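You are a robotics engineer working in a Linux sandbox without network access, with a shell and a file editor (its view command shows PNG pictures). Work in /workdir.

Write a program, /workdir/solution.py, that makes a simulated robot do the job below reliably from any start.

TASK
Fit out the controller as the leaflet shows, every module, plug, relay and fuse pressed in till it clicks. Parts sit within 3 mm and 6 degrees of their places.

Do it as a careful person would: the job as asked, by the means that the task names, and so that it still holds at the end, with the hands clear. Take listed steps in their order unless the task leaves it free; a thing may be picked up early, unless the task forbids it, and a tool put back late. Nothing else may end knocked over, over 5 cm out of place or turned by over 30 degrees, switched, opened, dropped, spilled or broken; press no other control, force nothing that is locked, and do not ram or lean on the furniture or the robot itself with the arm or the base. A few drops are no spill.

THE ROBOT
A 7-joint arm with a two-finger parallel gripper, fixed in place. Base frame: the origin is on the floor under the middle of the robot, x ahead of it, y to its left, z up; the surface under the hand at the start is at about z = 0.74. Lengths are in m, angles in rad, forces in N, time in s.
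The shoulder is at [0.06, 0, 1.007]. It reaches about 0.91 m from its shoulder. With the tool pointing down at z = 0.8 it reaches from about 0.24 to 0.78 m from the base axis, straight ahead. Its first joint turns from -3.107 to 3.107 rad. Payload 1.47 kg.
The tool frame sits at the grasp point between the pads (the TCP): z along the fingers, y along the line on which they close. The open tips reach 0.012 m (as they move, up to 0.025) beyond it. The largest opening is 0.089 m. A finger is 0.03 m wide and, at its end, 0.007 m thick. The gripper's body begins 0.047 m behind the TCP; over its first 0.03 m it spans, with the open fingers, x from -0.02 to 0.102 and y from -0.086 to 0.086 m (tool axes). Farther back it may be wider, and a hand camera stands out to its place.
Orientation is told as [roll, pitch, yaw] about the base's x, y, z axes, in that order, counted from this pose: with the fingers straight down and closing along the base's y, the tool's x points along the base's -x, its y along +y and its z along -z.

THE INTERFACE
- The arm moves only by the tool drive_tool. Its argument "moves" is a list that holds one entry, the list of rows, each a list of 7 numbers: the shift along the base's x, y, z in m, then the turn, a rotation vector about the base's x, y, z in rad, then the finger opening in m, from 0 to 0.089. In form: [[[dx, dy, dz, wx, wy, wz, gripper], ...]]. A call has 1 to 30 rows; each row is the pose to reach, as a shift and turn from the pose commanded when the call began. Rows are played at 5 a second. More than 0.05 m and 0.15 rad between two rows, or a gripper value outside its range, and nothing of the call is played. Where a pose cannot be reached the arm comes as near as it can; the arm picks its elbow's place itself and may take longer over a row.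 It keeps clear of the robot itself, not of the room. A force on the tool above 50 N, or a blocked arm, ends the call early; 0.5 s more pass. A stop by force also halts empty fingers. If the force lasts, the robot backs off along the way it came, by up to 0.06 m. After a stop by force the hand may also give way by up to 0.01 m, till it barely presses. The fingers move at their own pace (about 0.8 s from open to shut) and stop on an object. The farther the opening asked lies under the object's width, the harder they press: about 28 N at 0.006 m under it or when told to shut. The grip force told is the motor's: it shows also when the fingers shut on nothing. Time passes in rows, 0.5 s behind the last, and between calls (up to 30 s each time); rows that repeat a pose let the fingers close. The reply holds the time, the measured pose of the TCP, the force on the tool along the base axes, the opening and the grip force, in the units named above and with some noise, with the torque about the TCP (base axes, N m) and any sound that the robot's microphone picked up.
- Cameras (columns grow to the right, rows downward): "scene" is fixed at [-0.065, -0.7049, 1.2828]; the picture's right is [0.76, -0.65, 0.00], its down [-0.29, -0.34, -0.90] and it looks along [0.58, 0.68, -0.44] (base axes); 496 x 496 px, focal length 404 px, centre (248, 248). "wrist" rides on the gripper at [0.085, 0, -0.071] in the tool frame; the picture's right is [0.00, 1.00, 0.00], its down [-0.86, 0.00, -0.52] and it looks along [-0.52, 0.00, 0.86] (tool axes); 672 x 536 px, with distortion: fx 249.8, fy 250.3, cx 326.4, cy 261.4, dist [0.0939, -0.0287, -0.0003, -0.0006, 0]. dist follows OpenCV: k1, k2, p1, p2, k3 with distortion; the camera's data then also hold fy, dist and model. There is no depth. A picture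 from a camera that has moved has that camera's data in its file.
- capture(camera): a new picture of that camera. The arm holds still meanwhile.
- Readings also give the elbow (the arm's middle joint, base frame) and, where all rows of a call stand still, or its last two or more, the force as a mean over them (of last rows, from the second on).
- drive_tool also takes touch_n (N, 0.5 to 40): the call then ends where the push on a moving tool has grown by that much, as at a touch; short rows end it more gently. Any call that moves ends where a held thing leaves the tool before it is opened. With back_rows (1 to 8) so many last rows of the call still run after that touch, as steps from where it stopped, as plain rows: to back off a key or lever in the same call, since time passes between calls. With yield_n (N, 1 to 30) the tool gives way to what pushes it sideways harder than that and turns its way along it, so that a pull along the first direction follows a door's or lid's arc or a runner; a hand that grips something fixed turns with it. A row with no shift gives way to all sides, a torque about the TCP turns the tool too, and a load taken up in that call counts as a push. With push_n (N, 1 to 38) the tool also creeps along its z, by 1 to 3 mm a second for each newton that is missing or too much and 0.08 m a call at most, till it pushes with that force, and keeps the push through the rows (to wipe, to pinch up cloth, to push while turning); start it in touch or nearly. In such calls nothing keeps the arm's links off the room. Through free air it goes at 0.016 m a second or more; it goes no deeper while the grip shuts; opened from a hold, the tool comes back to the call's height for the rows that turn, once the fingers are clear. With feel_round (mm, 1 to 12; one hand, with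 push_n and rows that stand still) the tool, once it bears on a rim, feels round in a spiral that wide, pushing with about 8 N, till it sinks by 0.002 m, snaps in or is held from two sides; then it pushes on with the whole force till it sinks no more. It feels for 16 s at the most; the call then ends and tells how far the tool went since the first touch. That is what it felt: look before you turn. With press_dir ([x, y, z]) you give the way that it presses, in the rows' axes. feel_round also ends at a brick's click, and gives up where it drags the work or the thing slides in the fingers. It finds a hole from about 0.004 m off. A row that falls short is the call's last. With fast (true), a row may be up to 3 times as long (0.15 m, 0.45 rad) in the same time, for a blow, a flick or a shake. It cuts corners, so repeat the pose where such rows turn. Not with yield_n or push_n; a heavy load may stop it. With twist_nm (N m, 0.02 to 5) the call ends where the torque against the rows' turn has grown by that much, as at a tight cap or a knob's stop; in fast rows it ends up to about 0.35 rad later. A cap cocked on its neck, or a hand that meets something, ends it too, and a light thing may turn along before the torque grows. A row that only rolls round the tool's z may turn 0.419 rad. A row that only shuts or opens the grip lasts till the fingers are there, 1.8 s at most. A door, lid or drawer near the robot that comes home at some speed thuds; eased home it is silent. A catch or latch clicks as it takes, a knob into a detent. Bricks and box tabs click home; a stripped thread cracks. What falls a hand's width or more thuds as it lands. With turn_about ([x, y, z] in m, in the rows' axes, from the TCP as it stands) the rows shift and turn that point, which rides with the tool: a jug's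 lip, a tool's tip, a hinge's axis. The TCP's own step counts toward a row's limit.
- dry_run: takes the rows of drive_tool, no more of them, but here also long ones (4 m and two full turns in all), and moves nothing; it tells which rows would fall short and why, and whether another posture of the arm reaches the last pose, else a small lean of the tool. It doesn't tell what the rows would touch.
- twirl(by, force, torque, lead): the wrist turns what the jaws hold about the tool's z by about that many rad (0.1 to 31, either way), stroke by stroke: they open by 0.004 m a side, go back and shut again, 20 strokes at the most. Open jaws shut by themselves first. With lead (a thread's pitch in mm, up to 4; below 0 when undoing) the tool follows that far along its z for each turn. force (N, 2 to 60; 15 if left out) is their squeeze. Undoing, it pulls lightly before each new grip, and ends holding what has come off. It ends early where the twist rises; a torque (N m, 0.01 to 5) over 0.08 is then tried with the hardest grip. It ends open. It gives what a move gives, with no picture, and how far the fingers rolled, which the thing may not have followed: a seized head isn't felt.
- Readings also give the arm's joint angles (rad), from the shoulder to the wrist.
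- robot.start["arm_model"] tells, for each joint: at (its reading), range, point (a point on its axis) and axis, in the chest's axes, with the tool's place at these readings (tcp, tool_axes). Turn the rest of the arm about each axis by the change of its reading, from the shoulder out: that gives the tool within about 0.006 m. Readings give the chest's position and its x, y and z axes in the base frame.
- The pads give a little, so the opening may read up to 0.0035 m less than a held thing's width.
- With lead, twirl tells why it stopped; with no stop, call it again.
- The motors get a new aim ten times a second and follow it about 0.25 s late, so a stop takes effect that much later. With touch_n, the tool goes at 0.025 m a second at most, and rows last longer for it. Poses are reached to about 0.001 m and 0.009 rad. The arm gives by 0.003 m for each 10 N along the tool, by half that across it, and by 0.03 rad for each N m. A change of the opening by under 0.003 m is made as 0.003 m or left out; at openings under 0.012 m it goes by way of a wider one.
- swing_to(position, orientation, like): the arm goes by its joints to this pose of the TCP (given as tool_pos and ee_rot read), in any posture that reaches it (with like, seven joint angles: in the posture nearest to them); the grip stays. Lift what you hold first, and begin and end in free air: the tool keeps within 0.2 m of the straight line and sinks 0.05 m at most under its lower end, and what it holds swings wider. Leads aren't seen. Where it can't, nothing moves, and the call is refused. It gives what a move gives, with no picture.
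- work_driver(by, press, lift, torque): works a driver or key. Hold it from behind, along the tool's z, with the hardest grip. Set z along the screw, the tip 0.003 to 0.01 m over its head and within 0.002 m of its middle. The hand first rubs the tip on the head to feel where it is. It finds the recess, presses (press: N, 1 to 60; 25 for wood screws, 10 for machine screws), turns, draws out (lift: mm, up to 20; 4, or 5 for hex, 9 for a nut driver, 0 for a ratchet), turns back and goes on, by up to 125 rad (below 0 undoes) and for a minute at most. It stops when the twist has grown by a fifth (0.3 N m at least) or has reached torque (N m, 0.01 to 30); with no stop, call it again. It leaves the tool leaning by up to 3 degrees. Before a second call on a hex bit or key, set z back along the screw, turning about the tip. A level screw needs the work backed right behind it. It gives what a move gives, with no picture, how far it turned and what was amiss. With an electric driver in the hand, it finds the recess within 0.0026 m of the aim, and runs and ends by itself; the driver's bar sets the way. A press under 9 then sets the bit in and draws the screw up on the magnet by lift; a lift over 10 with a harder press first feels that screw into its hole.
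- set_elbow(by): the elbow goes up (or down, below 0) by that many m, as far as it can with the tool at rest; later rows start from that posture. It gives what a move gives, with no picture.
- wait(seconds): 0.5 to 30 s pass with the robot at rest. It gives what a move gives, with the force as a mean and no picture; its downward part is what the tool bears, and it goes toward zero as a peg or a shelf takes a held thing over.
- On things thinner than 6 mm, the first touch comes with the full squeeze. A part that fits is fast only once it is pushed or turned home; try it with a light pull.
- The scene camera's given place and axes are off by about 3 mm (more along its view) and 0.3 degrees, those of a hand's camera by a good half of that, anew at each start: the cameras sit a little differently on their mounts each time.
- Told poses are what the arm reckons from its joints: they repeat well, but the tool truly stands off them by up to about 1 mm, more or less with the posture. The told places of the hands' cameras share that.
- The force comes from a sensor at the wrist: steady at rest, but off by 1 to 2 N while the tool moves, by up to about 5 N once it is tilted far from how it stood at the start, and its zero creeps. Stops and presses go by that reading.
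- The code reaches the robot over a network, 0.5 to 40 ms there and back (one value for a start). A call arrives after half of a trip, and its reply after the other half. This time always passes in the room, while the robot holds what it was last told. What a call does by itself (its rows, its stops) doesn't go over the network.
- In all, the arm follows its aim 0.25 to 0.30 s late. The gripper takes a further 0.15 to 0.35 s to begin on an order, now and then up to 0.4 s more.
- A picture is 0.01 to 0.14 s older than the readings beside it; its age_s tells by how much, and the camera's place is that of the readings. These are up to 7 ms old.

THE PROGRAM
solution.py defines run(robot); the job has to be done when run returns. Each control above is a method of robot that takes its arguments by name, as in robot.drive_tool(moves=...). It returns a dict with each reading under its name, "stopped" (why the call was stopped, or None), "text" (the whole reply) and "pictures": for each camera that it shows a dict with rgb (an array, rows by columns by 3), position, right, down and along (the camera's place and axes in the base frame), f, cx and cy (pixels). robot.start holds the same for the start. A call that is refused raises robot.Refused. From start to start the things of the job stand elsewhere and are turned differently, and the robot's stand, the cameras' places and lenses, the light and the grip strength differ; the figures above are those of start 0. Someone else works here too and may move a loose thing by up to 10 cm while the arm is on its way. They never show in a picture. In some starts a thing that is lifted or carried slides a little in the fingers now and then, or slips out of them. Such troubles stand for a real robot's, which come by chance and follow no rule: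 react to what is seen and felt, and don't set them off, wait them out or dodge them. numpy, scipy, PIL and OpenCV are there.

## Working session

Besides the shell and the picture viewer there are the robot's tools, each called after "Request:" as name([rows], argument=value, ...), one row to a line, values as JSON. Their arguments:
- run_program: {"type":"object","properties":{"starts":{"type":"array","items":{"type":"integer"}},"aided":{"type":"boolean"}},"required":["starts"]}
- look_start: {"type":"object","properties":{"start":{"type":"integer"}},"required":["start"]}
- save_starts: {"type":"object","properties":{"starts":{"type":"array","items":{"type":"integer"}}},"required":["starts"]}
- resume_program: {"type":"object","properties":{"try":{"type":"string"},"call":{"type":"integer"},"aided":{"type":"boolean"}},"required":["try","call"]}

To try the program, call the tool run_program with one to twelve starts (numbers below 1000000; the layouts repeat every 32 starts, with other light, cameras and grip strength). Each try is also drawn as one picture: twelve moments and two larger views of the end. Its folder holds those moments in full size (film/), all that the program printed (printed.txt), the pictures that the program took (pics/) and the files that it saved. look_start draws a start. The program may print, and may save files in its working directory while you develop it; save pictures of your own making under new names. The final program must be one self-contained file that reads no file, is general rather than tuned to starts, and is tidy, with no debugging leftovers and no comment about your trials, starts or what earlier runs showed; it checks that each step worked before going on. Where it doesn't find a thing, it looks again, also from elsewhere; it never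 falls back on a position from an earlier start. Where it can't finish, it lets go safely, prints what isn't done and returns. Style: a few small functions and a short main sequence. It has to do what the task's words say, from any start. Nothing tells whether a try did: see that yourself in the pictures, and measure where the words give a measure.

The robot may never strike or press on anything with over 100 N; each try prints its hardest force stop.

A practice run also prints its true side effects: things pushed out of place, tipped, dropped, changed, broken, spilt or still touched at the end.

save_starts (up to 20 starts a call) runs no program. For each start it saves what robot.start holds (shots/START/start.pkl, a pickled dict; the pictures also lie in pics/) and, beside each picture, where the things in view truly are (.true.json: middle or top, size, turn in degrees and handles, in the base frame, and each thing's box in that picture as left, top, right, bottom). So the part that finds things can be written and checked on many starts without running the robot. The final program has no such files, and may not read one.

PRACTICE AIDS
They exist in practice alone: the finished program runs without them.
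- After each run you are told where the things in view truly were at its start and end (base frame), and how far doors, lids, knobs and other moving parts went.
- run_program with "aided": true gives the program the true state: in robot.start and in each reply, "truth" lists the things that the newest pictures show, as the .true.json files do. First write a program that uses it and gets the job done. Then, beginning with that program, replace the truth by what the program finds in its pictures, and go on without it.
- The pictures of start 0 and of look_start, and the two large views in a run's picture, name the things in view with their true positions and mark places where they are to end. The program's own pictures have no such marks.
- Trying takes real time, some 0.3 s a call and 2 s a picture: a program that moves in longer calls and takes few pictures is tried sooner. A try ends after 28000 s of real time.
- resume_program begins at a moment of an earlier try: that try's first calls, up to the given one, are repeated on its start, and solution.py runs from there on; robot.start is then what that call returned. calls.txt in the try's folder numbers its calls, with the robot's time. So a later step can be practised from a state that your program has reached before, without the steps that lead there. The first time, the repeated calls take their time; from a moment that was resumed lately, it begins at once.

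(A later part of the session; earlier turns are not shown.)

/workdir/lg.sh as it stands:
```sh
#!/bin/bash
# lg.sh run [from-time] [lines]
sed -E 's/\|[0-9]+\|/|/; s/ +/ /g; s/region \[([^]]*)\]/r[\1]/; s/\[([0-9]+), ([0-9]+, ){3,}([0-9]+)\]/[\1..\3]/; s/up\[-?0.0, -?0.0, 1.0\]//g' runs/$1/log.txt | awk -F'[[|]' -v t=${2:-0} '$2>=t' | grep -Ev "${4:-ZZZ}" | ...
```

Request:
run_program(starts=[80,81,82,83,84,85,86,87,197,198], aided=true)

```text
start 80: the program ran to its end; ended at 1137 s after 700 calls; force stops 0; side effects: none; picture: runs/044_start80/film.png
truly, at the start (base frame, m): grey power module middle [0.655, 0.419, 0.771], turned -89.0 degrees; orange supply plug middle [0.48, -0.139, 0.753], turned -84.0 degrees; black processor module middle [0.652, -0.237, 0.771], turned -101.0 degrees; purple memory key middle [0.462, 0.295, 0.753], turned -65.0 degrees; blue input module middle [0.7, 0.317, 0.771], turned -103.0 degrees; blue terminal plug middle [0.484, 0.198, 0.753], turned -121.0 degrees; red output module middle [0.726, -0.46, 0.771], turned -117.0 degrees; red terminal plug middle [0.471, -0.335, 0.753], turned -72.0 degrees; yellow analogue module middle [0.693, -0.331, 0.771], turned -82.0 degrees; yellow terminal plug middle [0.459, -0.206, 0.753], turned -113.0 degrees; green bus module middle [0.675, 0.216, 0.771], turned -93.0 degrees; green terminal plug middle [0.574, 0.238, 0.753], turned -108.0 degrees; plug-in relay middle [0.47, 0.357, 0.758], turned -85.0 degrees; plug-in relay middle [0.429, -0.274, 0.758], turned -72.0 degrees; plug-in relay middle [0.522, 0.315, 0.758], turned -107.0 degrees; plug-in relay middle [0.523, -0.323, 0.758], turned -75.0 degrees
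truly, at the end (base frame, m): grey power module middle [0.646, 0.116, 0.787], turned -90.0 degrees; orange supply plug middle [0.628, 0.116, 0.825], turned -90.0 degrees; black processor module middle [0.646, 0.048, 0.787], turned -90.0 degrees; purple memory key middle [0.628, 0.048, 0.825], turned -90.0 degrees; blue input module middle [0.646, -0.01, 0.787], turned -90.0 degrees; blue terminal plug middle [0.628, -0.01, 0.825], turned -90.0 degrees; red output module middle [0.646, -0.062, 0.787], turned -90.0 degrees; red terminal plug middle [0.628, -0.062, 0.825], turned -90.0 degrees; yellow analogue module middle [0.646, -0.114, 0.787], turned -90.0 degrees; yellow terminal plug middle [0.628, -0.114, 0.825], turned -90.0 degrees; green bus module middle [0.646, -0.166, 0.787], turned -90.0 degrees; green terminal plug middle [0.628, -0.166, 0.825], turned -90.0 degrees; plug-in relay middle [0.539, 0.04, 0.776], turned -90.0 degrees; plug-in relay middle [0.539, -0.006, 0.776], turned -90.0 degrees; plug-in relay middle [0.539, 0.086, 0.776], turned -90.0 degrees; plug-in relay middle [0.539, -0.052, 0.776], turned -90.0 degrees
All parts are fitted.

start 81: the program ran to its end; ended at 1279 s after 744 calls; force stops 0; side effects: none; picture: runs/044_start81/film.png
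truly, at the start (base frame, m): grey power module middle [0.798, 0.398, 0.771], turned -118.0 degrees; orange supply plug middle [0.582, -0.272, 0.753], turned -106.0 degrees; black processor module middle [0.68, -0.282, 0.771], turned -75.0 degrees; purple memory key middle [0.68, 0.415, 0.753], turned -102.0 degrees; blue input module middle [0.654, 0.32, 0.771], turned -108.0 degrees; blue terminal plug middle [0.505, 0.235, 0.753], turned -79.0 degrees; red output module middle [0.66, -0.473, 0.771], turned -95.0 degrees; red terminal plug middle [0.591, -0.369, 0.753], turned -72.0 degrees; yellow analogue module middle [0.681, -0.385, 0.771], turned -71.0 degrees; yellow terminal plug middle [0.478, -0.217, 0.753], turned -61.0 degrees; green bus module middle [0.721, 0.232, 0.771], turned -66.0 degrees; green terminal plug middle [0.629, 0.217, 0.753], turned -92.0 degrees; plug-in relay middle [0.43, 0.361, 0.758], turned -100.0 degrees; plug-in relay middle [0.415, -0.264, 0.758], turned -52.0 degrees; plug-in relay middle [0.521, 0.304, 0.758], turned -115.0 degrees; plug-in relay middle [0.466, -0.344, 0.758], turned -56.0 degrees
truly, at the end (base frame, m): grey power module middle [0.646, 0.116, 0.787], turned -90.0 degrees; orange supply plug middle [0.628, 0.116, 0.825], turned -90.0 degrees; black processor module middle [0.646, 0.048, 0.787], turned -89.0 degrees; purple memory key middle [0.628, 0.048, 0.825], turned -90.0 degrees; blue input module middle [0.646, -0.01, 0.787], turned -90.0 degrees; blue terminal plug middle [0.628, -0.01, 0.825], turned -90.0 degrees; red output module middle [0.646, -0.062, 0.787], turned -90.0 degrees; red terminal plug middle [0.628, -0.062, 0.825], turned -90.0 degrees; yellow analogue module middle [0.646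, -0.114, 0.787], turned -90.0 degrees; yellow terminal plug middle [0.628, -0.114, 0.825], turned -89.0 degrees; green bus module middle [0.646, -0.166, 0.787], turned -90.0 degrees; green terminal plug middle [0.628, -0.166, 0.825], turned -90.0 degrees; plug-in relay middle [0.539, -0.052, 0.776], turned -89.0 degrees; plug-in relay middle [0.539, 0.04, 0.776], turned -90.0 degrees; plug-in relay middle [0.539, 0.086, 0.776], turned -90.0 degrees; plug-in relay middle [0.539, -0.006, 0.776], turned -90.0 degrees
processor module: things are not where they were
All parts are fitted.

start 82: the program ran to its end; ended at 1290 s after 730 calls; force stops 0; side effects: none; picture: runs/044_start82/film.png
truly, at the start (base frame, m): grey power module middle [0.8, 0.371, 0.771], turned -54.0 degrees; orange supply plug middle [0.481, -0.191, 0.753], turned -61.0 degrees; black processor module middle [0.656, -0.285, 0.771], turned -102.0 degrees; purple memory key middle [0.694, 0.384, 0.753], turned -60.0 degrees; blue input module middle [0.803, 0.198, 0.771], turned -115.0 degrees; blue terminal plug middle [0.638, 0.29, 0.753], turned -91.0 degrees; red output module middle [0.709, -0.425, 0.771], turned -88.0 degrees; red terminal plug middle [0.545, -0.381, 0.753], turned -120.0 degrees; yellow analogue module middle [0.664, -0.369, 0.771], turned -89.0 degrees; yellow terminal plug middle [0.493, -0.327, 0.753], turned -108.0 degrees; green bus module middle [0.665, 0.23, 0.771], turned -67.0 degrees; green terminal plug middle [0.449, 0.187, 0.753], turned -111.0 degrees; plug-in relay middle [0.376, 0.257, 0.758], turned -110.0 degrees; plug-in relay middle [0.511, -0.28, 0.758], turned -85.0 degrees; plug-in relay middle [0.453, 0.307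, 0.758], turned -91.0 degrees; plug-in relay middle [0.369, -0.335, 0.758], turned -102.0 degrees
truly, at the end (base frame, m): grey power module middle [0.646, 0.116, 0.787], turned -90.0 degrees; orange supply plug middle [0.628, 0.116, 0.825], turned -90.0 degrees; black processor module middle [0.646, 0.048, 0.787], turned -90.0 degrees; purple memory key middle [0.628, 0.048, 0.825], turned -90.0 degrees; blue input module middle [0.646, -0.01, 0.787], turned -90.0 degrees; blue terminal plug middle [0.628, -0.01, 0.825], turned -90.0 degrees; red output module middle [0.646, -0.062, 0.787], turned -90.0 degrees; red terminal plug middle [0.628, -0.062, 0.825], turned -90.0 degrees; yellow analogue module middle [0.646, -0.114, 0.787], turned -90.0 degrees; yellow terminal plug middle [0.628, -0.114, 0.825], turned -90.0 degrees; green bus module middle [0.646, -0.166, 0.787], turned -90.0 degrees; green terminal plug middle [0.628, -0.166, 0.825], turned -90.0 degrees; plug-in relay middle [0.539, 0.086, 0.776], turned -90.0 degrees; plug-in relay middle [0.539, -0.006, 0.776], turned -90.0 degrees; plug-in relay middle [0.539, 0.04, 0.776], turned -90.0 degrees; plug-in relay middle [0.539, -0.052, 0.776], turned -90.0 degrees
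processor module: things are not where they were
All parts are fitted.

start 83: the program ran to its end; ended at 1208 s after 719 calls; force stops 0; side effects: none; picture: runs/044_start83/film.png
truly, at the start (base frame, m): grey power module middle [0.766, 0.43, 0.771], turned -88.0 degrees; orange supply plug middle [0.655, -0.235, 0.753], turned -106.0 degrees; black processor module middle [0.761, -0.233, 0.771], turned -60.0 degrees; purple memory key middle [0.514, 0.359, 0.753], turned -132.0 degrees; blue input module middle [0.666, 0.357, 0.771], turned -108.0 degrees; blue terminal plug middle [0.568, 0.186, 0.753], turned -81.0 degrees; red output module middle [0.778, -0.424, 0.771], turned -104.0 degrees; red terminal plug middle [0.634, -0.285, 0.753], turned -131.0 degrees; yellow analogue module middle [0.736, -0.352, 0.771], turned -107.0 degrees; yellow terminal plug middle [0.458, -0.309, 0.753], turned -111.0 degrees; green bus module middle [0.654, 0.263, 0.771], turned -95.0 degrees; green terminal plug middle [0.668, 0.205, 0.753], turned -85.0 degrees; plug-in relay middle [0.474, 0.4, 0.758], turned -91.0 degrees; plug-in relay middle [0.544, -0.227, 0.758], turned -99.0 degrees; plug-in relay middle [0.379, 0.221, 0.758], turned -118.0 degrees; plug-in relay middle [0.436, -0.223, 0.758], turned -70.0 degrees
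truly, at the end (base frame, m): grey power module middle [0.646, 0.116, 0.787], turned -90.0 degrees; orange supply plug middle [0.628, 0.116, 0.825], turned -90.0 degrees; black processor module middle [0.646, 0.048, 0.787], turned -90.0 degrees; purple memory key middle [0.628, 0.048, 0.825], turned -90.0 degrees; blue input module middle [0.646, -0.01, 0.787], turned -90.0 degrees; blue terminal plug middle [0.628, -0.01, 0.825], turned -90.0 degrees; red output module middle [0.646, -0.062, 0.787], turned -90.0 degrees; red terminal plug middle [0.628, -0.062, 0.825], turned -90.0 degrees; yellow analogue module middle [0.646, -0.114, 0.787], turned -90.0 degrees; yellow terminal plug middle [0.628, -0.114, 0.825], turned -90.0 degrees; green bus module middle [0.646, -0.166, 0.787], turned -90.0 degrees; green terminal plug middle [0.628, -0.166, 0.825], turned -90.0 degrees; plug-in relay middle [0.539, -0.052, 0.776], turned -90.0 degrees; plug-in relay middle [0.539, 0.04, 0.776], turned -90.0 degrees; plug-in relay middle [0.539, 0.086, 0.776], turned -90.0 degrees; plug-in relay middle [0.539, -0.006, 0.776], turned -89.0 degrees
bus module: it slipped out of the fingers
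All parts are fitted.

start 84: the program ran to its end; ended at 1144 s after 702 calls; force stops 1, the hardest at 50 N; side effects: none; picture: runs/044_start84/film.png
truly, at the start (base frame, m): grey power module middle [0.781, 0.361, 0.771], turned -118.0 degrees; orange supply plug middle [0.546, -0.314, 0.753], turned -98.0 degrees; black processor module middle [0.708, -0.277, 0.771], turned -70.0 degrees; purple memory key middle [0.521, 0.316, 0.753], turned -122.0 degrees; blue input module middle [0.655, 0.303, 0.771], turned -92.0 degrees; blue terminal plug middle [0.45, 0.196, 0.753], turned -84.0 degrees; red output module middle [0.788, -0.358, 0.771], turned -72.0 degrees; red terminal plug middle [0.559, -0.368, 0.753], turned -102.0 degrees; yellow analogue module middle [0.666, -0.374, 0.771], turned -82.0 degrees; yellow terminal plug middle [0.627, -0.28, 0.753], turned -114.0 degrees; green bus module middle [0.667, 0.218, 0.771], turned -93.0 degrees; green terminal plug middle [0.588, 0.221, 0.753], turned -66.0 degrees; plug-in relay middle [0.622, 0.374, 0.758], turned -65.0 degrees; plug-in relay middle [0.385, -0.252, 0.758], turned -106.0 degrees; plug-in relay middle [0.447, 0.261, 0.758], turned -80.0 degrees; plug-in relay middle [0.434, -0.287, 0.758], turned -71.0 degrees
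truly, at the end (base frame, m): grey power module middle [0.646, 0.116, 0.787], turned -90.0 degrees; orange supply plug middle [0.628, 0.116, 0.825], turned -90.0 degrees; black processor module middle [0.646, 0.048, 0.787], turned -90.0 degrees; purple memory key middle [0.628, 0.048, 0.825], turned -90.0 degrees; blue input module middle [0.646, -0.01, 0.787], turned -90.0 degrees; blue terminal plug middle [0.628, -0.01, 0.825], turned -90.0 degrees; red output module middle [0.646, -0.062, 0.787], turned -90.0 degrees; red terminal plug middle [0.628, -0.062, 0.825], turned -90.0 degrees; yellow analogue module middle [0.646, -0.114, 0.787], turned -90.0 degrees; yellow terminal plug middle [0.628, -0.114, 0.825], turned -90.0 degrees; green bus module middle [0.646, -0.166, 0.787], turned -90.0 degrees; green terminal plug middle [0.628, -0.166, 0.825], turned -90.0 degrees; plug-in relay middle [0.539, -0.052, 0.776], turned -90.0 degrees; plug-in relay middle [0.539, 0.04, 0.776], turned -90.0 degrees; plug-in relay middle [0.539, 0.086, 0.776], turned -90.0 degrees; plug-in relay middle [0.539, -0.006, 0.776], turned -90.0 degrees
All parts are fitted.

start 85: the program ran to its end; ended at 1295 s after 788 calls; force stops 0; side effects: none; picture: runs/044_start85/film.png
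truly, at the start (base frame, m): grey power module middle [0.657, 0.451, 0.771], turned -115.0 degrees; orange supply plug middle [0.474, -0.242, 0.753], turned -52.0 degrees; black processor module middle [0.65, -0.254, 0.771], turned -90.0 degrees; purple memory key middle [0.479, 0.417, 0.753], turned -128.0 degrees; blue input module middle [0.741, 0.334, 0.771], turned -72.0 degrees; blue terminal plug middle [0.485, 0.255, 0.753], turned -98.0 degrees; red output module middle [0.675, -0.414, 0.771], turned -85.0 degrees; red terminal plug middle [0.595, -0.407, 0.753], turned -98.0 degrees; yellow analogue module middle [0.701, -0.34, 0.771], turned -69.0 degrees; yellow terminal plug middle [0.436, -0.329, 0.753], turned -97.0 degrees; green bus module middle [0.667, 0.198, 0.771], turned -104.0 degrees; green terminal plug middle [0.633, 0.272, 0.753], turned -73.0 degrees; plug-in relay middle [0.391, 0.378, 0.758], turned -129.0 degrees; plug-in relay middle [0.404, -0.174, 0.758], turned -124.0 degrees; plug-in relay middle [0.431, 0.287, 0.758], turned -111.0 degrees; plug-in relay middle [0.422, -0.27, 0.758], turned -127.0 degrees
truly, at the end (base frame, m): grey power module middle [0.646, 0.116, 0.787], turned -90.0 degrees; orange supply plug middle [0.628, 0.116, 0.825], turned -90.0 degrees; black processor module middle [0.646, 0.048, 0.787], turned -90.0 degrees; purple memory key middle [0.628, 0.048, 0.825], turned -90.0 degrees; blue input module middle [0.646, -0.01, 0.787], turned -90.0 degrees; blue terminal plug middle [0.628, -0.01, 0.825], turned -90.0 degrees; red output module middle [0.646, -0.062, 0.787], turned -90.0 degrees; red terminal plug middle [0.628, -0.062, 0.825], turned -90.0 degrees; yellow analogue module middle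 [0.645, -0.114, 0.787], turned -90.0 degrees; yellow terminal plug middle [0.628, -0.114, 0.825], turned -90.0 degrees; green bus module middle [0.646, -0.166, 0.787], turned -90.0 degrees; green terminal plug middle [0.628, -0.166, 0.825], turned -90.0 degrees; plug-in relay middle [0.539, -0.052, 0.776], turned -90.0 degrees; plug-in relay middle [0.539, 0.04, 0.776], turned -90.0 degrees; plug-in relay middle [0.539, 0.086, 0.776], turned -90.0 degrees; plug-in relay middle [0.539, -0.006, 0.776], turned -90.0 degrees
relay: it slipped out of the fingers
All parts are fitted.

start 86: the program ran to its end; ended at 1386 s after 847 calls; force stops 0; side effects: none; picture: runs/044_start86/film.png
truly, at the start (base frame, m): grey power module middle [0.793, 0.357, 0.771], turned -94.0 degrees; orange supply plug middle [0.574, -0.284, 0.753], turned -106.0 degrees; black processor module middle [0.669, -0.276, 0.771], turned -109.0 degrees; purple memory key middle [0.538, 0.412, 0.753], turned -91.0 degrees; blue input module middle [0.781, 0.212, 0.771], turned -91.0 degrees; blue terminal plug middle [0.61, 0.289, 0.753], turned -112.0 degrees; red output module middle [0.684, -0.452, 0.771], turned -75.0 degrees; red terminal plug middle [0.514, -0.334, 0.753], turned -124.0 degrees; yellow analogue module middle [0.671, -0.377, 0.771], turned -56.0 degrees; yellow terminal plug middle [0.475, -0.27, 0.753], turned -68.0 degrees; green bus module middle [0.711, 0.27, 0.771], turned -72.0 degrees; green terminal plug middle [0.614, 0.229, 0.753], turned -78.0 degrees; plug-in relay middle [0.408, 0.294, 0.758], turned -104.0 degrees; plug-in relay middle [0.391, -0.26, 0.758], turned -86.0 degrees; plug-in relay middle [0.506, 0.287, 0.758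], turned -122.0 degrees; plug-in relay middle [0.492, -0.224, 0.758], turned -117.0 degrees
truly, at the end (base frame, m): grey power module middle [0.646, 0.116, 0.787], turned -90.0 degrees; orange supply plug middle [0.628, 0.116, 0.825], turned -90.0 degrees; black processor module middle [0.646, 0.048, 0.787], turned -90.0 degrees; purple memory key middle [0.628, 0.048, 0.825], turned -91.0 degrees; blue input module middle [0.646, -0.01, 0.787], turned -90.0 degrees; blue terminal plug middle [0.628, -0.01, 0.825], turned -90.0 degrees; red output module middle [0.646, -0.062, 0.787], turned -90.0 degrees; red terminal plug middle [0.628, -0.062, 0.825], turned -90.0 degrees; yellow analogue module middle [0.646, -0.114, 0.787], turned -90.0 degrees; yellow terminal plug middle [0.628, -0.114, 0.825], turned -90.0 degrees; green bus module middle [0.646, -0.166, 0.787], turned -90.0 degrees; green terminal plug middle [0.628, -0.166, 0.825], turned -90.0 degrees; plug-in relay middle [0.539, -0.052, 0.776], turned -90.0 degrees; plug-in relay middle [0.539, -0.006, 0.776], turned -90.0 degrees; plug-in relay middle [0.539, 0.086, 0.776], turned -90.0 degrees; plug-in relay middle [0.539, 0.04, 0.776], turned -90.0 degrees
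processor module: it slipped out of the fingers
processor module: the hand did not get where it should
processor module: the hand did not get where it should
All parts are fitted.

start 87: the program ran to its end; ended at 1132 s after 709 calls; force stops 0; side effects: none; picture: runs/044_start87/film.png
truly, at the start (base frame, m): grey power module middle [0.67, 0.394, 0.771], turned -56.0 degrees; orange supply plug middle [0.501, -0.278, 0.753], turned -77.0 degrees; black processor module middle [0.69, -0.256, 0.771], turned -90.0 degrees; purple memory key middle [0.542, 0.387, 0.753], turned -74.0 degrees; blue input module middle [0.706, 0.295, 0.771], turned -81.0 degrees; blue terminal plug middle [0.584, 0.285, 0.753], turned -97.0 degrees; red output module middle [0.687, -0.426, 0.771], turned -72.0 degrees; red terminal plug middle [0.558, -0.366, 0.753], turned -122.0 degrees; yellow analogue module middle [0.67, -0.32, 0.771], turned -109.0 degrees; yellow terminal plug middle [0.492, -0.228, 0.753], turned -108.0 degrees; green bus module middle [0.66, 0.214, 0.771], turned -77.0 degrees; green terminal plug middle [0.518, 0.228, 0.753], turned -65.0 degrees; plug-in relay middle [0.417, 0.276, 0.758], turned -73.0 degrees; plug-in relay middle [0.448, -0.303, 0.758], turned -107.0 degrees; plug-in relay middle [0.5, 0.303, 0.758], turned -117.0 degrees; plug-in relay middle [0.446, -0.372, 0.758], turned -87.0 degrees
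truly, at the end (base frame, m): grey power module middle [0.646, 0.116, 0.787], turned -90.0 degrees; orange supply plug middle [0.628, 0.116, 0.825], turned -90.0 degrees; black processor module middle [0.645, 0.048, 0.787], turned -91.0 degrees; purple memory key middle [0.628, 0.048, 0.825], turned -90.0 degrees; blue input module middle [0.646, -0.01, 0.787], turned -90.0 degrees; blue terminal plug middle [0.628, -0.01, 0.825], turned -90.0 degrees; red output module middle [0.646, -0.062, 0.787], turned -90.0 degrees; red terminal plug middle [0.628, -0.062, 0.825], turned -90.0 degrees; yellow analogue module middle [0.646, -0.114, 0.787], turned -90.0 degrees; yellow terminal plug middle [0.628, -0.114, 0.825], turned -90.0 degrees; green bus module middle [0.646, -0.166, 0.787], turned -90.0 degrees; green terminal plug middle [0.628, -0.166, 0.825], turned -90.0 degrees; plug-in relay middle [0.539, 0.04, 0.776], turned -90.0 degrees; plug-in relay middle [0.539, -0.006, 0.776], turned -89.0 degrees; plug-in relay middle [0.539, 0.086, 0.776], turned -90.0 degrees; plug-in relay middle [0.539, -0.052, 0.776], turned -89.0 degrees
memory key: the fingers did not shut on it squarely
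All parts are fitted.

start 197: the program ran to its end; ended at 1136 s after 681 calls; force stops 0; side effects: none; picture: runs/044_start197/film.png
truly, at the start (base frame, m): grey power module middle [0.735, 0.401, 0.771], turned -96.0 degrees; orange supply plug middle [0.48, -0.157, 0.753], turned -58.0 degrees; black processor module middle [0.677, -0.246, 0.771], turned -87.0 degrees; purple memory key middle [0.525, 0.434, 0.753], turned -120.0 degrees; blue input module middle [0.78, 0.235, 0.771], turned -86.0 degrees; blue terminal plug middle [0.513, 0.248, 0.753], turned -124.0 degrees; red output module middle [0.777, -0.44, 0.771], turned -49.0 degrees; red terminal plug middle [0.587, -0.399, 0.753], turned -101.0 degrees; yellow analogue module middle [0.674, -0.307, 0.771], turned -100.0 degrees; yellow terminal plug middle [0.446, -0.326, 0.753], turned -117.0 degrees; green bus module middle [0.674, 0.219, 0.771], turned -90.0 degrees; green terminal plug middle [0.595, 0.255, 0.753], turned -127.0 degrees; plug-in relay middle [0.398, 0.355, 0.758], turned -91.0 degrees; plug-in relay middle [0.444, -0.206, 0.758], turned -89.0 degrees; plug-in relay middle [0.458, 0.329, 0.758], turned -107.0 degrees; plug-in relay middle [0.639, -0.4, 0.758], turned -119.0 degrees
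truly, at the end (base frame, m): grey power module middle [0.646, 0.116, 0.787], turned -90.0 degrees; orange supply plug middle [0.628, 0.116, 0.825], turned -90.0 degrees; black processor module middle [0.646, 0.048, 0.787], turned -90.0 degrees; purple memory key middle [0.628, 0.048, 0.825], turned -90.0 degrees; blue input module middle [0.646, -0.01, 0.787], turned -90.0 degrees; blue terminal plug middle [0.628, -0.01, 0.825], turned -90.0 degrees; red output module middle [0.646, -0.062, 0.787], turned -90.0 degrees; red terminal plug middle [0.628, -0.062, 0.825], turned -90.0 degrees; yellow analogue module middle [0.646, -0.114, 0.787], turned -90.0 degrees; yellow terminal plug middle [0.628, -0.114, 0.825], turned -90.0 degrees; green bus module middle [0.646, -0.166, 0.787], turned -90.0 degrees; green terminal plug middle [0.628, -0.166, 0.825], turned -90.0 degrees; plug-in relay middle [0.539, -0.006, 0.776], turned -90.0 degrees; plug-in relay middle [0.539, 0.04, 0.776], turned -90.0 degrees; plug-in relay middle [0.539, 0.086, 0.776], turned -90.0 degrees; plug-in relay middle [0.539, -0.052, 0.776], turned -90.0 degrees
All parts are fitted.

start 198: the program ran to its end; ended at 1200 s after 712 calls; force stops 0; side effects: none; picture: runs/044_start198/film.png
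truly, at the start (base frame, m): grey power module middle [0.812, 0.338, 0.771], turned -46.0 degrees; orange supply plug middle [0.463, -0.27, 0.753], turned -84.0 degrees; black processor module middle [0.675, -0.254, 0.771], turned -121.0 degrees; purple memory key middle [0.544, 0.452, 0.753], turned -116.0 degrees; blue input module middle [0.678, 0.319, 0.771], turned -102.0 degrees; blue terminal plug middle [0.505, 0.303, 0.753], turned -113.0 degrees; red output module middle [0.663, -0.48, 0.771], turned -92.0 degrees; red terminal plug middle [0.448, -0.341, 0.753], turned -125.0 degrees; yellow analogue module middle [0.711, -0.386, 0.771], turned -102.0 degrees; yellow terminal plug middle [0.653, -0.324, 0.753], turned -113.0 degrees; green bus module middle [0.67, 0.208, 0.771], turned -66.0 degrees; green terminal plug middle [0.526, 0.213, 0.753], turned -72.0 degrees; plug-in relay middle [0.408, 0.381, 0.758], turned -69.0 degrees; plug-in relay middle [0.465, -0.157, 0.758], turned -106.0 degrees; plug-in relay middle [0.4, 0.191, 0.758], turned -91.0 degrees; plug-in relay middle [0.626, -0.374, 0.758], turned -90.0 degrees
truly, at the end (base frame, m): grey power module middle [0.646, 0.116, 0.787], turned -90.0 degrees; orange supply plug middle [0.628, 0.116, 0.825], turned -90.0 degrees; black processor module middle [0.646, 0.048, 0.787], turned -90.0 degrees; purple memory key middle [0.628, 0.048, 0.825], turned -90.0 degrees; blue input module middle [0.646, -0.01, 0.787], turned -90.0 degrees; blue terminal plug middle [0.628, -0.01, 0.825], turned -90.0 degrees; red output module middle [0.646, -0.062, 0.787], turned -90.0 degrees; red terminal plug middle [0.628, -0.062, 0.825], turned -90.0 degrees; yellow analogue module middle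 [0.646, -0.114, 0.787], turned -90.0 degrees; yellow terminal plug middle [0.628, -0.114, 0.825], turned -90.0 degrees; green bus module middle [0.646, -0.166, 0.787], turned -90.0 degrees; green terminal plug middle [0.628, -0.166, 0.825], turned -89.0 degrees; plug-in relay middle [0.539, -0.052, 0.776], turned -90.0 degrees; plug-in relay middle [0.539, 0.04, 0.776], turned -90.0 degrees; plug-in relay middle [0.539, 0.086, 0.776], turned -90.0 degrees; plug-in relay middle [0.539, -0.006, 0.776], turned -90.0 degrees
processor module: things are not where they were
All parts are fitted.
```

```bash
cd /workdir; grep -H "UNSEATED\|REFUSED\|CHECK.*\['" runs/044_*/log.txt | cut -c1-220; echo ---; grep -n -B8 -A8 "force\b.*50\|stopped\|above 50\|by force" runs/044_start84/log.txt | sed -E 's/ +/ /g' | cut -c1-220 | head -60
```

```text
---
25-[57|147|p18] refine 4 A fuse [0.32, 0.67] moved [-0. -0.1 -0.5] 
26-[57|151|p18] refine 4 A fuse [0.32, 0.67] moved [-0.1 -0.1 -0.5] 
27-[57|151|p18] find 4 A fuse [9, 10, 11, 12, 13, 14, 15, 16, 17, 18] region [0.589, -0.007, 0.339] 0.44 [ 626.6 -458.9 754. ] yaw-0 up[0.0, 0.0, 1.0] 
28-[57|152|p18] MOVE power module seat from [780.7 362.8 768. ] yaw-27 up[0.0, 0.0, 1.0] axis 1 lean 55 twist 1.2 tip [12.5 0. 10.8]
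29-[96|177|p19] refine power module [0.68, 0.59] moved [ 0.3 -0.5 0.2] ERR[1.2 0.7 0.7] dyaw-0 tilt0 
30-[102|182|p20] held (array([ 0.8, 1. , -0. ]), [0.49, 0.41], ' ERR[1.1 0.7 0.7] dyaw-1 tilt0')
31-[102|182|p20] gripped 0.048 27.5
32-[108|189|p21] slide 1.0 [ 0.1 0. -0. ] [-0. 0.1 -0. ] ERR[0.3 1.1 0.2] dyaw-1 tilt0
33:[113|195|p21] drive fell short [-0.1 -0.4 6.9] [-0.3 0. -0.1] [ 0.4 -0.4 -3.1] stopped in row 6: th
34-[122|207|p21] press {'feel_round': 3.0} snaps 0 went [-1.4 -1.5 -5.7] [ 0.7 -0.3 -0.7]
35-[125|212|p22] slide 1.0 [ 0. -0. 0.4] [ 0. -0.2 0. ] ERR[0.8 0.9 0.2] dyaw-0 tilt1
36:[128|216|p22] drive fell short [ 0.3 -0.7 8.3] [0.1 0.1 0.1] [ 0.4 -1.6 -2.5] stopped in row 5: th
37-[135|224|p22] press {'feel_round': 3.4} snaps 1 went [-0.7 0.3 -8.6] [-0.8 -1.7 -0.2]
38:[148|237|p22] drive fell short [-0.1 -0.6 3.8] [-0.2 -0. 0.2] [-0.6 -0.3 0.6] stopped in row 23: t
39-[152|242|p22] press {'slant': 0.42} snaps 0 went [ 0.1 -0.1 0. ] [ 0.6 -0.3 3.9]
40:[159|247|p22] drive fell short [0.4 0.1 4.2] [-0.2 -0. 0.2] [-0.4 -0.3 0.8] stopped in row 12: t
41-[163|252|p22] press {'slant': 0.42} snaps 0 went [ 0.1 0.1 -0.5] [ 0.5 -0.3 3.8]
42-[164|255|p22] MOVE processor module seat from [ 708. -276.6 768. ] yaw20 up[0.0, 0.0, 1.0] axis 1 lean 5 twist -0.8 tip [ 0.5 0. -6. ]
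43-[169|260|p23] refine output module [0.59, 0.78] moved [-0.1 -0.6 -0.1] ERR[1. 0.3 0.4] dyaw-0 tilt0 
44-[169|261|p23] refine yellow plug [0.81, 0.66] moved [ 0.1 -0.2 -0.3] ERR[ 0.6 0.4 -0.3] dyaw-0 tilt0 
45-[176|268|p24] held (array([-0.4, 1. , -0. ]), [0.43, 0.37], ' ERR[1. 1.9 0.5] dyaw-0 tilt0')
46-[176|268|p24] gripped 0.0399 27.9
47-[181|275|p25] slide 1.0 [-0.4 0. -0.3] [ 0. -0.1 -0. ] ERR[0.3 1.8 0.1] dyaw0 tilt0
48:[185|280|p25] drive fell short [ 0.4 -0.1 7.7] [-0.3 0. 0. ] [-0.7 -0.4 0.5] stopped in row 6: th
49-[190|288|p25] press {'feel_round': 3.0} snaps 1 went [-1. -0.6 -7.8] [ 1.9 0.1 -0.2]
50:[202|299|p25] drive fell short [ 0.3 -0. 4.1] [0. 0. 0.] [-0.7 -0.3 0.6] stopped in row 22: t
51-[206|304|p25] press {'slant': 0.42} snaps 0 went [-0.2 0.4 -0.2] [1.5 0. 2.6]
52:[213|311|p25] drive fell short [-0. 0. 4.] [-0.1 -0. 0. ] [-0.5 -0.4 0.8] stopped in row 12: t
53-[217|316|p25] press {'slant': 0.42} snaps 0 went [ 0.1 -0.3 -0.2] [ 0.2 -1.1 3.1]
54-[218|318|p25] MOVE input module seat from [654.4 303.5 768. ] yaw-2 up[0.0, 0.0, 1.0] axis 1 lean 0 twist 0.5 tip [-0. 0. -8.]
55-[223|322|p26] refine bus module [0.6, 0.62] moved [-0.7 -0.3 -0.6] ERR[-0.1 -0.1 -0.1] dyaw-0 tilt0 
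56-[223|322|p26] refine green plug [0.76, 0.6] moved [ 0.2 0.4 -0.2] ERR[ 0.6 0.7 -0.2] dyaw-1 tilt0 
57-[223|322|p26] refine relay [0.51, 0.57] moved [-0.3 0.3 0.1] ERR[0.5 1. 0.1] dyaw0 tilt0 
58-[229|328|p27] held (array([-0.5, 0.9, -0. ]), [0.47, 0.42], ' ERR[0.5 1.3 0.5] dyaw0 tilt0')
59-[229|328|p27] gripped 0.0279 27.7
60-[236|338|p28] slide 1.0 [ 0.1 -0.1 0.3] [-0. -0.1 -0. ] ERR[ 0.8 1.3 -0.1] dyaw0 tilt0
61:[241|344|p28] drive fell short [ 0.4 -0.4 8.7] [-0. 0.3 0. ] [-0.8 -0.3 -0.1] stopped in row 5: th
62-[248|354|p28] press {'feel_round': 3.0} snaps 1 went [-1.5 -0.3 -8.4] [ 0.4 -0.1 -0.2]
63:[259|362|p28] drive fell short [0.3 0.1 3.8] [-0.2 0.1 -0.2] [-0.8 -0.2 0.9] stopped in row 22: t
64-[263|366|p28] press {'slant': 0.42} snaps 0 went [-0.4 0.2 0.1] [1.5 0. 2.6]
65:[270|373|p28] drive fell short [-0.5 0.8 3.8] [-0.2 0.1 -0.2] [-0.8 -0.2 0.9] stopped in row 13: t
66-[274|378|p28] press {'slant': 0.42} snaps 0 went [ 0.2 -0.1 -0.2] [-1.1 -0.8 4.7]
67-[275|380|p28] MOVE output module seat from [ 787.6 -358.1 767.9] yaw18 up[0.0, 0.0, 1.0] axis 1 lean 40 twist -0.9 tip [11. 0. 11.8]
68-[291|393|p30] held (array([-0.8, 0.9, 0. ]), [0.42, 0.53], ' ERR[0.2 1.3 0.4] dyaw-0 tilt0')
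69-[291|393|p30] gripped 0.0279 28.4
70-[296|401|p31] slide 1.0 [-0. -0. -0.3] [ 0. -0. 0.] ERR[ 0.8 1.1 -0.9] dyaw-0 tilt0
71:[300|405|p31] drive fell short [ 0.2 -0.6 6.8] [-0. -0. -0.1] [-0.7 -0.9 0.2] stopped in row 7: th
72-[306|413|p31] press {'feel_round': 3.0} snaps 1 went [-1.5 -0.3 -8.2] [ 1.9 -0.9 -1.1]
73:[318|423|p31] drive fell short [0.6 0.3 4.3] [ 0. -0.1 -0. ] [-0.1 -0.3 0.7] stopped in row 23: t
74-[321|428|p31] press {'slant': 0.42} snaps 0 went [-0.4 0.1 -0.6] [ 1.6 -0.1 2.6]
75:[328|434|p31] drive fell short [-0. -0.3 3.8] [ 0. -0.1 -0.1] [-0.7 0. 0.7] stopped in row 12: t
76-[332|439|p31] press {'slant': 0.42} snaps 0 went [ 0.1 0.3 -0.1] [ 0.2 -0.1 3.9]
77-[333|441|p31] MOVE analogue module seat from [ 664.9 -373.4 768. ] yaw9 up[0.0, 0.0, 1.0] axis 1 lean 5 twist -0.7 tip [ 0.5 0. -6. ]
78-[338|446|p32] refine red plug [0.73, 0.62] moved [-0. 0.5 -0.5] ERR[ 0.9 1. -0.5] dyaw1 tilt0 
79-[338|446|p32] refine yellow plug [0.86, 0.79] moved [-0.5 0.5 -0.2] ERR[ 0.1 0.9 -0.5] dyaw1 tilt0 
80-[338|446|p32] refine 4 A fuse [0.1, 0.63] moved [-0.5 0.1 -0.3] 
81-[344|452|p33] held (array([-2.7, 1.1, -0. ]), [0.54, 0.47], ' ERR[ 0.7 0.9 -0.5] dyaw-0 tilt0')
82-[344|452|p33] gripped 0.0279 28.2
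83-[349|457|p34] slide 1.0 [ 0.2 -0. 0.2] [0. 0.2 0. ] ERR[0.6 1.2 0.2] dyaw0 tilt0
84:[354|464|p34] drive fell short [-0.1 -0.6 9.2] [-0.2 -0.1 0. ] [ 0.4 -2. -0.9] stopped in row 5: th
```

```bash
cd /workdir && ./lg.sh 044_start86 120 70 "refine (relay|.*plug|.*fuse|memory)"
```

```text
[121|p21] drive fell short [-0.4 -0. 3.5] [-0. -0.1 0.1] [-0.4 0.2 0.8] stopped in row 23: t
[124|p21] press {'slant': 0.42} snaps 0 went [0. 0. 0.] [ 0.4 -0.3 3.3]
[132|p21] drive fell short [0.1 0.2 3.6] [0. 0. 0.1] [-0.3 0.4 0.6] stopped in row 12: t
[135|p21] press {'slant': 0.42} snaps 0 went [-0.2 -0.2 0.1] [1. 0.5 3. ]
[136|p21] MOVE processor module seat from [ 667.4 -276.4 768. ] yaw-18  axis 1 lean 0 twist -0.1 tip [-0. 0. -8.]
[141|p22] refine processor module [0.65, 0.81] moved [-0.4 -0.3 -0.1] ERR[-0.6 -1.2 0.4] dyaw0 tilt0 
[148|p23] held (array([-0.6, -1. , 0. ]), [0.18, 0.54], ' ERR[-1.2 -1.2 0.5] dyaw-0 tilt0')
[148|p23] gripped 0.04 27.7
[151|p23] reply ['stopped: the held thing left the tool; the commanded pose is now the measured one']
[151|p23] swing False [-0.0, -0.0, 0.0, 0.0, 0.0, -0.0, 0.0] (np.float64(0.0006280039913477506), np.float64(0.0025937324728667675))
[151|p23] PRINT processor module: it slipped out of the fingers
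[151|p23] reply ['stopped in row 1: the held thing left the tool; the commanded pose is now the measured one']
[151|p23] drive fell short [ 0. -0.1 -5. ] [0. 0. 0.] [0.1 0.5 0.4] stopped in row 1: th
[151|p23] EXAMINE processor module lost
[166|p26] refine processor module [0.43, 0.57] moved [-0.2 -0.4 -0. ] ERR[-1.4 -3. 0.9] dyaw2 tilt17 
[166|p26] refine processor module [0.31, 0.18] moved [ 0.1 -0. -0.4] ERR[-30.4 -1.9 -3.4] dyaw-174 tilt17 
[166|p26] find processor module [24, 25, 26] r[0.643, 0.047, 0.255] 0.47 [650.3 40.9 793.5] yaw-9 up[0.12, -0.36, 0.93] ERR[-1.4 -3. 0.9] dyaw2 tilt17
[166|p26] refine processor module [0.43, 0.57] moved [-0. 0.2 -0.1] ERR[-1.4 -2.9 0.9] dyaw2 tilt17 
[166|p26] refine input module [0.74, 0.7] moved [ 0.3 -0. 0.6] ERR[-0.7 -1.7 1.1] dyaw-1 tilt0 
[166|p26] refine bus module [0.79, 0.69] moved [-0.1 0.2 0.2] ERR[-0.1 -1.2 0.7] dyaw0 tilt0 
[166|p26] EXAMINE processor module doubtful
[191|p29] refine processor module [0.36, 0.57] moved [-0.1 0.1 -0.1] ERR[-0.6 -1.8 0.1] dyaw2 tilt17 
[191|p29] refine processor module [0.36, 0.57] moved [-0. 0.2 0.1] ERR[-0.7 -1.7 0.2] dyaw2 tilt17 
[191|p29] refine processor module [0.36, 0.57] moved [ 0.8 1.2 -0.6] ERR[-0.6 -1.9 0.3] dyaw2 tilt17 
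[191|p29] find processor module [27, 28, 29] r[0.65, 0.041, 0.048] 0.42 [651.2 42.3 792.8] yaw-9 up[0.12, -0.28, 0.95] ERR[-0.6 -1.9 0.3] dyaw2 tilt17
[191|p29] refine processor module [0.36, 0.57] moved [-0. 0.1 0. ] ERR[-0.6 -1.8 0.3] dyaw2 tilt17 
[191|p29] MOVE processor module seat from [651.1 42.4 792.8] yaw-9 up[0.12, -0.27, 0.95] axis 1 lean 16 twist 0.4 tip [-0.5 0. -6. ]
[209|p30] drive fell short [ 0.3 0.6 36. ] [ 0.3 -0.4 0. ] [-0.8 1. 2.6] stopped in row 1: th
[209|p30] PRINT processor module: the hand did not get where it should
[210|p30] EXAMINE processor module lost
[227|p33] refine processor module [0.29, 0.25] moved [0.6 0. 0.2] ERR[-23.5 -5. 5.9] dyaw105 tilt17 
[227|p33] refine processor module [0.27, 0.24] moved [ 1.4 -0.1 -0.4] ERR[-12.2 2.2 -15.9] dyaw12 tilt17 
[227|p33] find processor module [31, 32, 33] r[0.651, 0.042, 0.258] 0.3 [649.1 46.2 794. ] yaw-3  ERR[-2.4 1.1 1.5] dyaw9 tilt17
[227|p33] refine input module [0.76, 0.67] moved [ 0.2 0.6 -0.5] ERR[-0.5 -1.1 0.6] dyaw-0 tilt0 
[227|p33] refine bus module [0.81, 0.66] moved [ 0.2 0.2 -0.1] ERR[ 0.1 -1. 0.6] dyaw-0 tilt0 
[227|p33] SURVEY
[263|p43] leaflet 1.59 [761.7 -58.7 740. ] yaw6 
[263|p43] refine input module [0.77, 0.74] moved [-0.3 -0.8 0.2] ERR[-0.7 -1.9 0.7] dyaw-0 tilt0 
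[263|p43] refine output module [0.55, 0.88] moved [ 0.3 0.2 -0.6] ERR[-0.8 -1.6 -0.1] dyaw-1 tilt0 
[263|p43] refine analogue module [0.62, 0.8] moved [ 0. 0.1 -0.3] ERR[-0.9 -1.5 0.2] dyaw-0 tilt0 
[263|p43] refine bus module [0.76, 0.78] moved [ 0.2 -0.6 -0.4] ERR[ 0.3 -1.6 0.1] dyaw0 tilt0 
[263|p43] refine processor module [0.29, 0.55] moved [ 0.5 -2.4 -1.6] ERR[-0.6 -0.4 0. ] dyaw3 tilt17 
[263|p43] refine processor module [0.25, 0.33] moved [-0. 0.3 -0.5] ERR[ 0.5 -222.7 -1.4] dyaw-170 tilt17 
[263|p43] find processor module [34..43] r[0.589, -0.007, 0.339] 0.37 [651.2 44. 792.5] yaw-9 up[0.11, -0.22, 0.97] ERR[-0.6 -0.4 0. ] dyaw3 tilt17
[263|p43] EXAMINE processor module doubtful
[295|p46] refine processor module [0.35, 0.51] moved [1.3 1.6 0.3] ERR[-1. -2.8 1. ] dyaw2 tilt17 
[295|p46] refine processor module [0.36, 0.58] moved [-0.1 0. -0.3] ERR[-0.7 -1. -0.3] dyaw2 tilt17 
[295|p46] refine processor module [0.37, 0.58] moved [-0.1 -0.6 -0.2] ERR[-0.7 -0.9 -0.2] dyaw2 tilt17 
[295|p46] find processor module [44, 45, 46] r[0.652, 0.044, 0.048] 0.43 [651.1 43.4 792.3] yaw-10 up[0.11, -0.25, 0.96] ERR[-0.7 -0.9 -0.2] dyaw2 tilt17
[295|p46] refine processor module [0.37, 0.58] moved [-0. -0.1 0. ] ERR[-0.7 -1. -0.2] dyaw2 tilt17 
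[295|p46] MOVE processor module seat from [651.1 43.3 792.3] yaw-10 up[0.12, -0.26, 0.96] axis 1 lean 15 twist 0.4 tip [-0.5 0. -6. ]
[307|p47] refine processor module [0.23, 0.57] moved [ 1.1 -0.4 1.6] ERR[ 0.4 -1.5 1.5] dyaw0 tilt17 
[311|p47] drive fell short [ 0.7 1. 34.9] [ 0.3 -0.2 0.2] [0.2 1. 2.1] stopped in row 2: th
[311|p47] PRINT processor module: the hand did not get where it should
[312|p47] EXAMINE processor module lost
[329|p50] refine processor module [0.39, 0.62] moved [ 3.9 -0.5 -4.8] ERR[-0.7 -1.2 -0.6] dyaw2 tilt17 
[329|p50] refine processor module [0.24, 0.22] moved [-0. -0. 0.] ERR[ -30. -136.3 2.9] dyaw-168 tilt17 
[329|p50] find processor module [48, 49, 50] r[0.652, 0.043, 0.258] 0.46 [651. 44.2 791.9] yaw-10 up[0.11, -0.23, 0.97] ERR[-0.7 -1.2 -0.6] dyaw2 tilt17
[329|p50] refine processor module [0.39, 0.63] moved [ 0.2 0.2 -0.4] ERR[-0.5 -1. -1. ] dyaw2 tilt17 
[329|p50] refine input module [0.76, 0.67] moved [ 0.3 0.8 -0.1] ERR[-0.5 -1.1 0.6] dyaw-0 tilt0 
[329|p50] refine bus module [0.8, 0.68] moved [-0.1 0.9 0.3] ERR[ 0.2 -0.7 0.4] dyaw-0 tilt0 
[329|p50] EXAMINE processor module doubtful
[352|p53] refine processor module [0.37, 0.55] moved [0. 0. 0.] ERR[-0.6 -2. 0. ] dyaw2 tilt17 
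[352|p53] refine processor module [0.36, 0.55] moved [ 0. -0.3 -0.1] ERR[-0.7 -2.1 -0.1] dyaw3 tilt17 
[352|p53] refine processor module [0.36, 0.55] moved [-0.1 -1.1 0.7] ERR[-0.5 -2. -0.3] dyaw2 tilt17 
[352|p53] find processor module [51, 52, 53] r[0.652, 0.044, 0.048] 0.42 [651.1 43.2 792.5] yaw-10 up[0.11, -0.26, 0.96] ERR[-0.6 -2. 0. ] dyaw2 tilt17
[352|p53] refine processor module [0.37, 0.55] moved [ 0. 0. -0.] ERR[-0.6 -2. 0. ] dyaw2 tilt17 
[352|p53] MOVE processor module to [380. 440. 768.] yaw35  from [651.1 43.3 792.5] yaw-10 up[0.11, -0.26, 0.96] axis 0 lean 17 twist -1.2 tip [ 0. 0. -2.]
[365|p54] refine processor module [0.34, 0.58] moved [ 0.7 -0.5 -0.1] ERR[ 0.1 -2.5 -0.1] dyaw2 tilt17 
[372|p55] held (array([ 0.7, -0.1, 0.1]), [0.23, 0.4], ' ERR[ 0.9 -2.6 0. ] dyaw2 tilt17')
```

```bash
cd /workdir && grep -n "reply" runs/044_start84/log.txt | grep -v "touch" | cut -c1-220 | head; echo; grep -n -i "force\|50 N" runs/044_start84/calls.txt | head -5; head -3 runs/044_start84/calls.txt; cat mkexp.py; cat ed.py; ./lg.sh 044_start86 365 30 "refine (relay|.*plug|.*fuse|memory)"
```

```text
214:[840|870|p67]    reply ['stopped in row 3: the force on the tool passed its limit at 50 N (the readings are from after the stop); the c']

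1 0.8 s drive_tool
2 3.8 s swing_to
3 4.8 s wait
# mkexp.py run n body : experiment that restores the cell from picture n
import sys
from dev import *
run,n=sys.argv[1],int(sys.argv[2]); r=rec(run,n); L=lambda a:None if a is None else np.round(a,6).tolist()
print(f'''
def restore(robot):
    cell=Cell(robot); cell.eye.mount=np.array({L(r['mount'])}); cell.eye.table=np.float32({L(r['table'])}); cell.eye.to_tool=np.array({L(r['to_tool'])})
    cell.board=np.array({L(r['board'])}); cell.board_boxes=placed(cell.board,BOARD)
    cell.leaflet_boxes=[Box(np.array(a),np.array(b)) for a,b in {[(L(a),L(b)) for a,b in r['leaflet']]}]
    for p,(P,s) in zip(cell.parts,{[(L(P),s) for _,P,s in r['parts']]}):
        p.pose=None if P is None else np.array(P); p.state={{x:x for x in (SURE,DOUBTFUL,LOST,MISSING,HELD,SEATED)}}[s]
    return cell
''')

def sub(f,a,b):
    s=open(f).read(); assert s.count(a)==1,(f,a,s.count(a)); open(f,'w').write(s.replace(a,b))
def cut(f,a,b,new):
    s=open(f).read(); i=s.index(a); j=s.index(b,i) if b else len(s); open(f,'w').write(s[:i]+new+s[j:])
[365|p54] refine processor module [0.34, 0.58] moved [ 0.7 -0.5 -0.1] ERR[ 0.1 -2.5 -0.1] dyaw2 tilt17 
[372|p55] held (array([ 0.7, -0.1, 0.1]), [0.23, 0.4], ' ERR[ 0.9 -2.6 0. ] dyaw2 tilt17')
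[372|p55] gripped 0.0799 27.0
[377|p56] slide 1.0 [-0. 0.1 -0.1] [ 0. 0.4 -0. ] ERR[ 1. -1.4 -0.5] dyaw-0 tilt1
[381|p56] drive fell short [0.3 0.2 3.5] [ 0.1 -0.1 0. ] [0.3 0.3 0.9] stopped in row 9: th
[384|p56] EXAMINE processor module doubtful
[398|p59] refine processor module [0.17, 0.47] moved [ 1.9 -0.4 -2.5] ERR[ 41.9 -55.4 0.7] dyaw-1 tilt0 
[398|p59] refine processor module [0.15, 0.51] moved [-0.1 -0. -0.3] ERR[ 42. -57.4 0.6] dyaw-1 tilt0 
[398|p59] refine processor module [0.15, 0.51] moved [-0.4 -0.6 -0.1] ERR[ 41.9 -57.7 0.4] dyaw-1 tilt0 
[398|p59] find processor module [57, 58, 59] r[0.379, 0.44, 0.045] 0.26 [379.9 439.8 768. ] yaw35  ERR[ 42.1 -57.4 0.5] dyaw-1 tilt0
[398|p59] SURVEY
[431|p69] leaflet 1.6 [761.9 -59.2 740. ] yaw6 
[431|p69] refine input module [0.75, 0.73] moved [-0.5 -0.8 0.2] ERR[-1. -1.8 0.8] dyaw-0 tilt0 
[431|p69] refine output module [0.58, 0.86] moved [0.2 0. 0.1] ERR[-0.5 -1.6 0. ] dyaw-1 tilt0 
[431|p69] refine analogue module [0.63, 0.82] moved [ 0.2 -0.2 0. ] ERR[-0.7 -1.7 0.3] dyaw0 tilt0 
[431|p69] refine bus module [0.75, 0.82] moved [-0. -0.9 -0.2] ERR[ 0.2 -1.6 0.2] dyaw0 tilt0 
[431|p69] find processor module [60..69] r[0.589, -0.007, 0.339] 0.69 [337.5 495.7 768. ] yaw35  ERR[-0.3 -1.5 0.5] dyaw-1 tilt0
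[431|p69] MOVE processor module seat from [337.5 495.7 768. ] yaw35  axis 1 lean 0 twist 0.4 tip [-0. 0. -8.]
[441|p70] refine processor module [0.76, 0.83] moved [ 0.1 -0.3 0. ] ERR[-0.2 -1.7 0.5] dyaw-1 tilt0 
[448|p71] held (array([ 1.2, -1.6, 0. ]), [0.49, 0.47], ' ERR[ 1. -1.3 0.5] dyaw0 tilt0')
[448|p71] gripped 0.04 27.3
[453|p72] slide 1.0 [-0.2 -0. -0.2] [-0. -0.1 -0. ] ERR[-0.4 -2.2 -0.2] dyaw-0 tilt0
[460|p72] drive fell short [ 0.4 -0.6 8.9] [-0.1 -0.1 0.1] [-0.1 0.7 1.1] stopped in row 6: th
[465|p72] press {'feel_round': 3.0} snaps 1 went [ 0. 1.7 -9. ] [0.7 0.9 0.9]
[477|p72] drive fell short [0.6 0.2 3.8] [0.4 0.1 0.2] [0.1 0.5 1. ] stopped in row 22: t
[481|p72] press {'slant': 0.42} snaps 0 went [-0.3 0.2 -0.2] [2.5 1.1 2.9]
[488|p72] drive fell short [-0.6 -0.3 3.8] [-0. 0.2 0.2] [0.1 0.6 1.1] stopped in row 12: t
[492|p72] press {'slant': 0.42} snaps 0 went [0.2 0. 0. ] [0.1 0.6 3.1]
[493|p72] MOVE input module seat from [778.5 210.2 768.3] yaw-1  axis 1 lean 15 twist 0.3 tip [3.9 0. 1. ]
[506|p74] held (array([ 0.2, -1.3, 0. ]), [0.38, 0.65], ' ERR[-0.7 -2.1 0.8] dyaw-0 tilt0')
```

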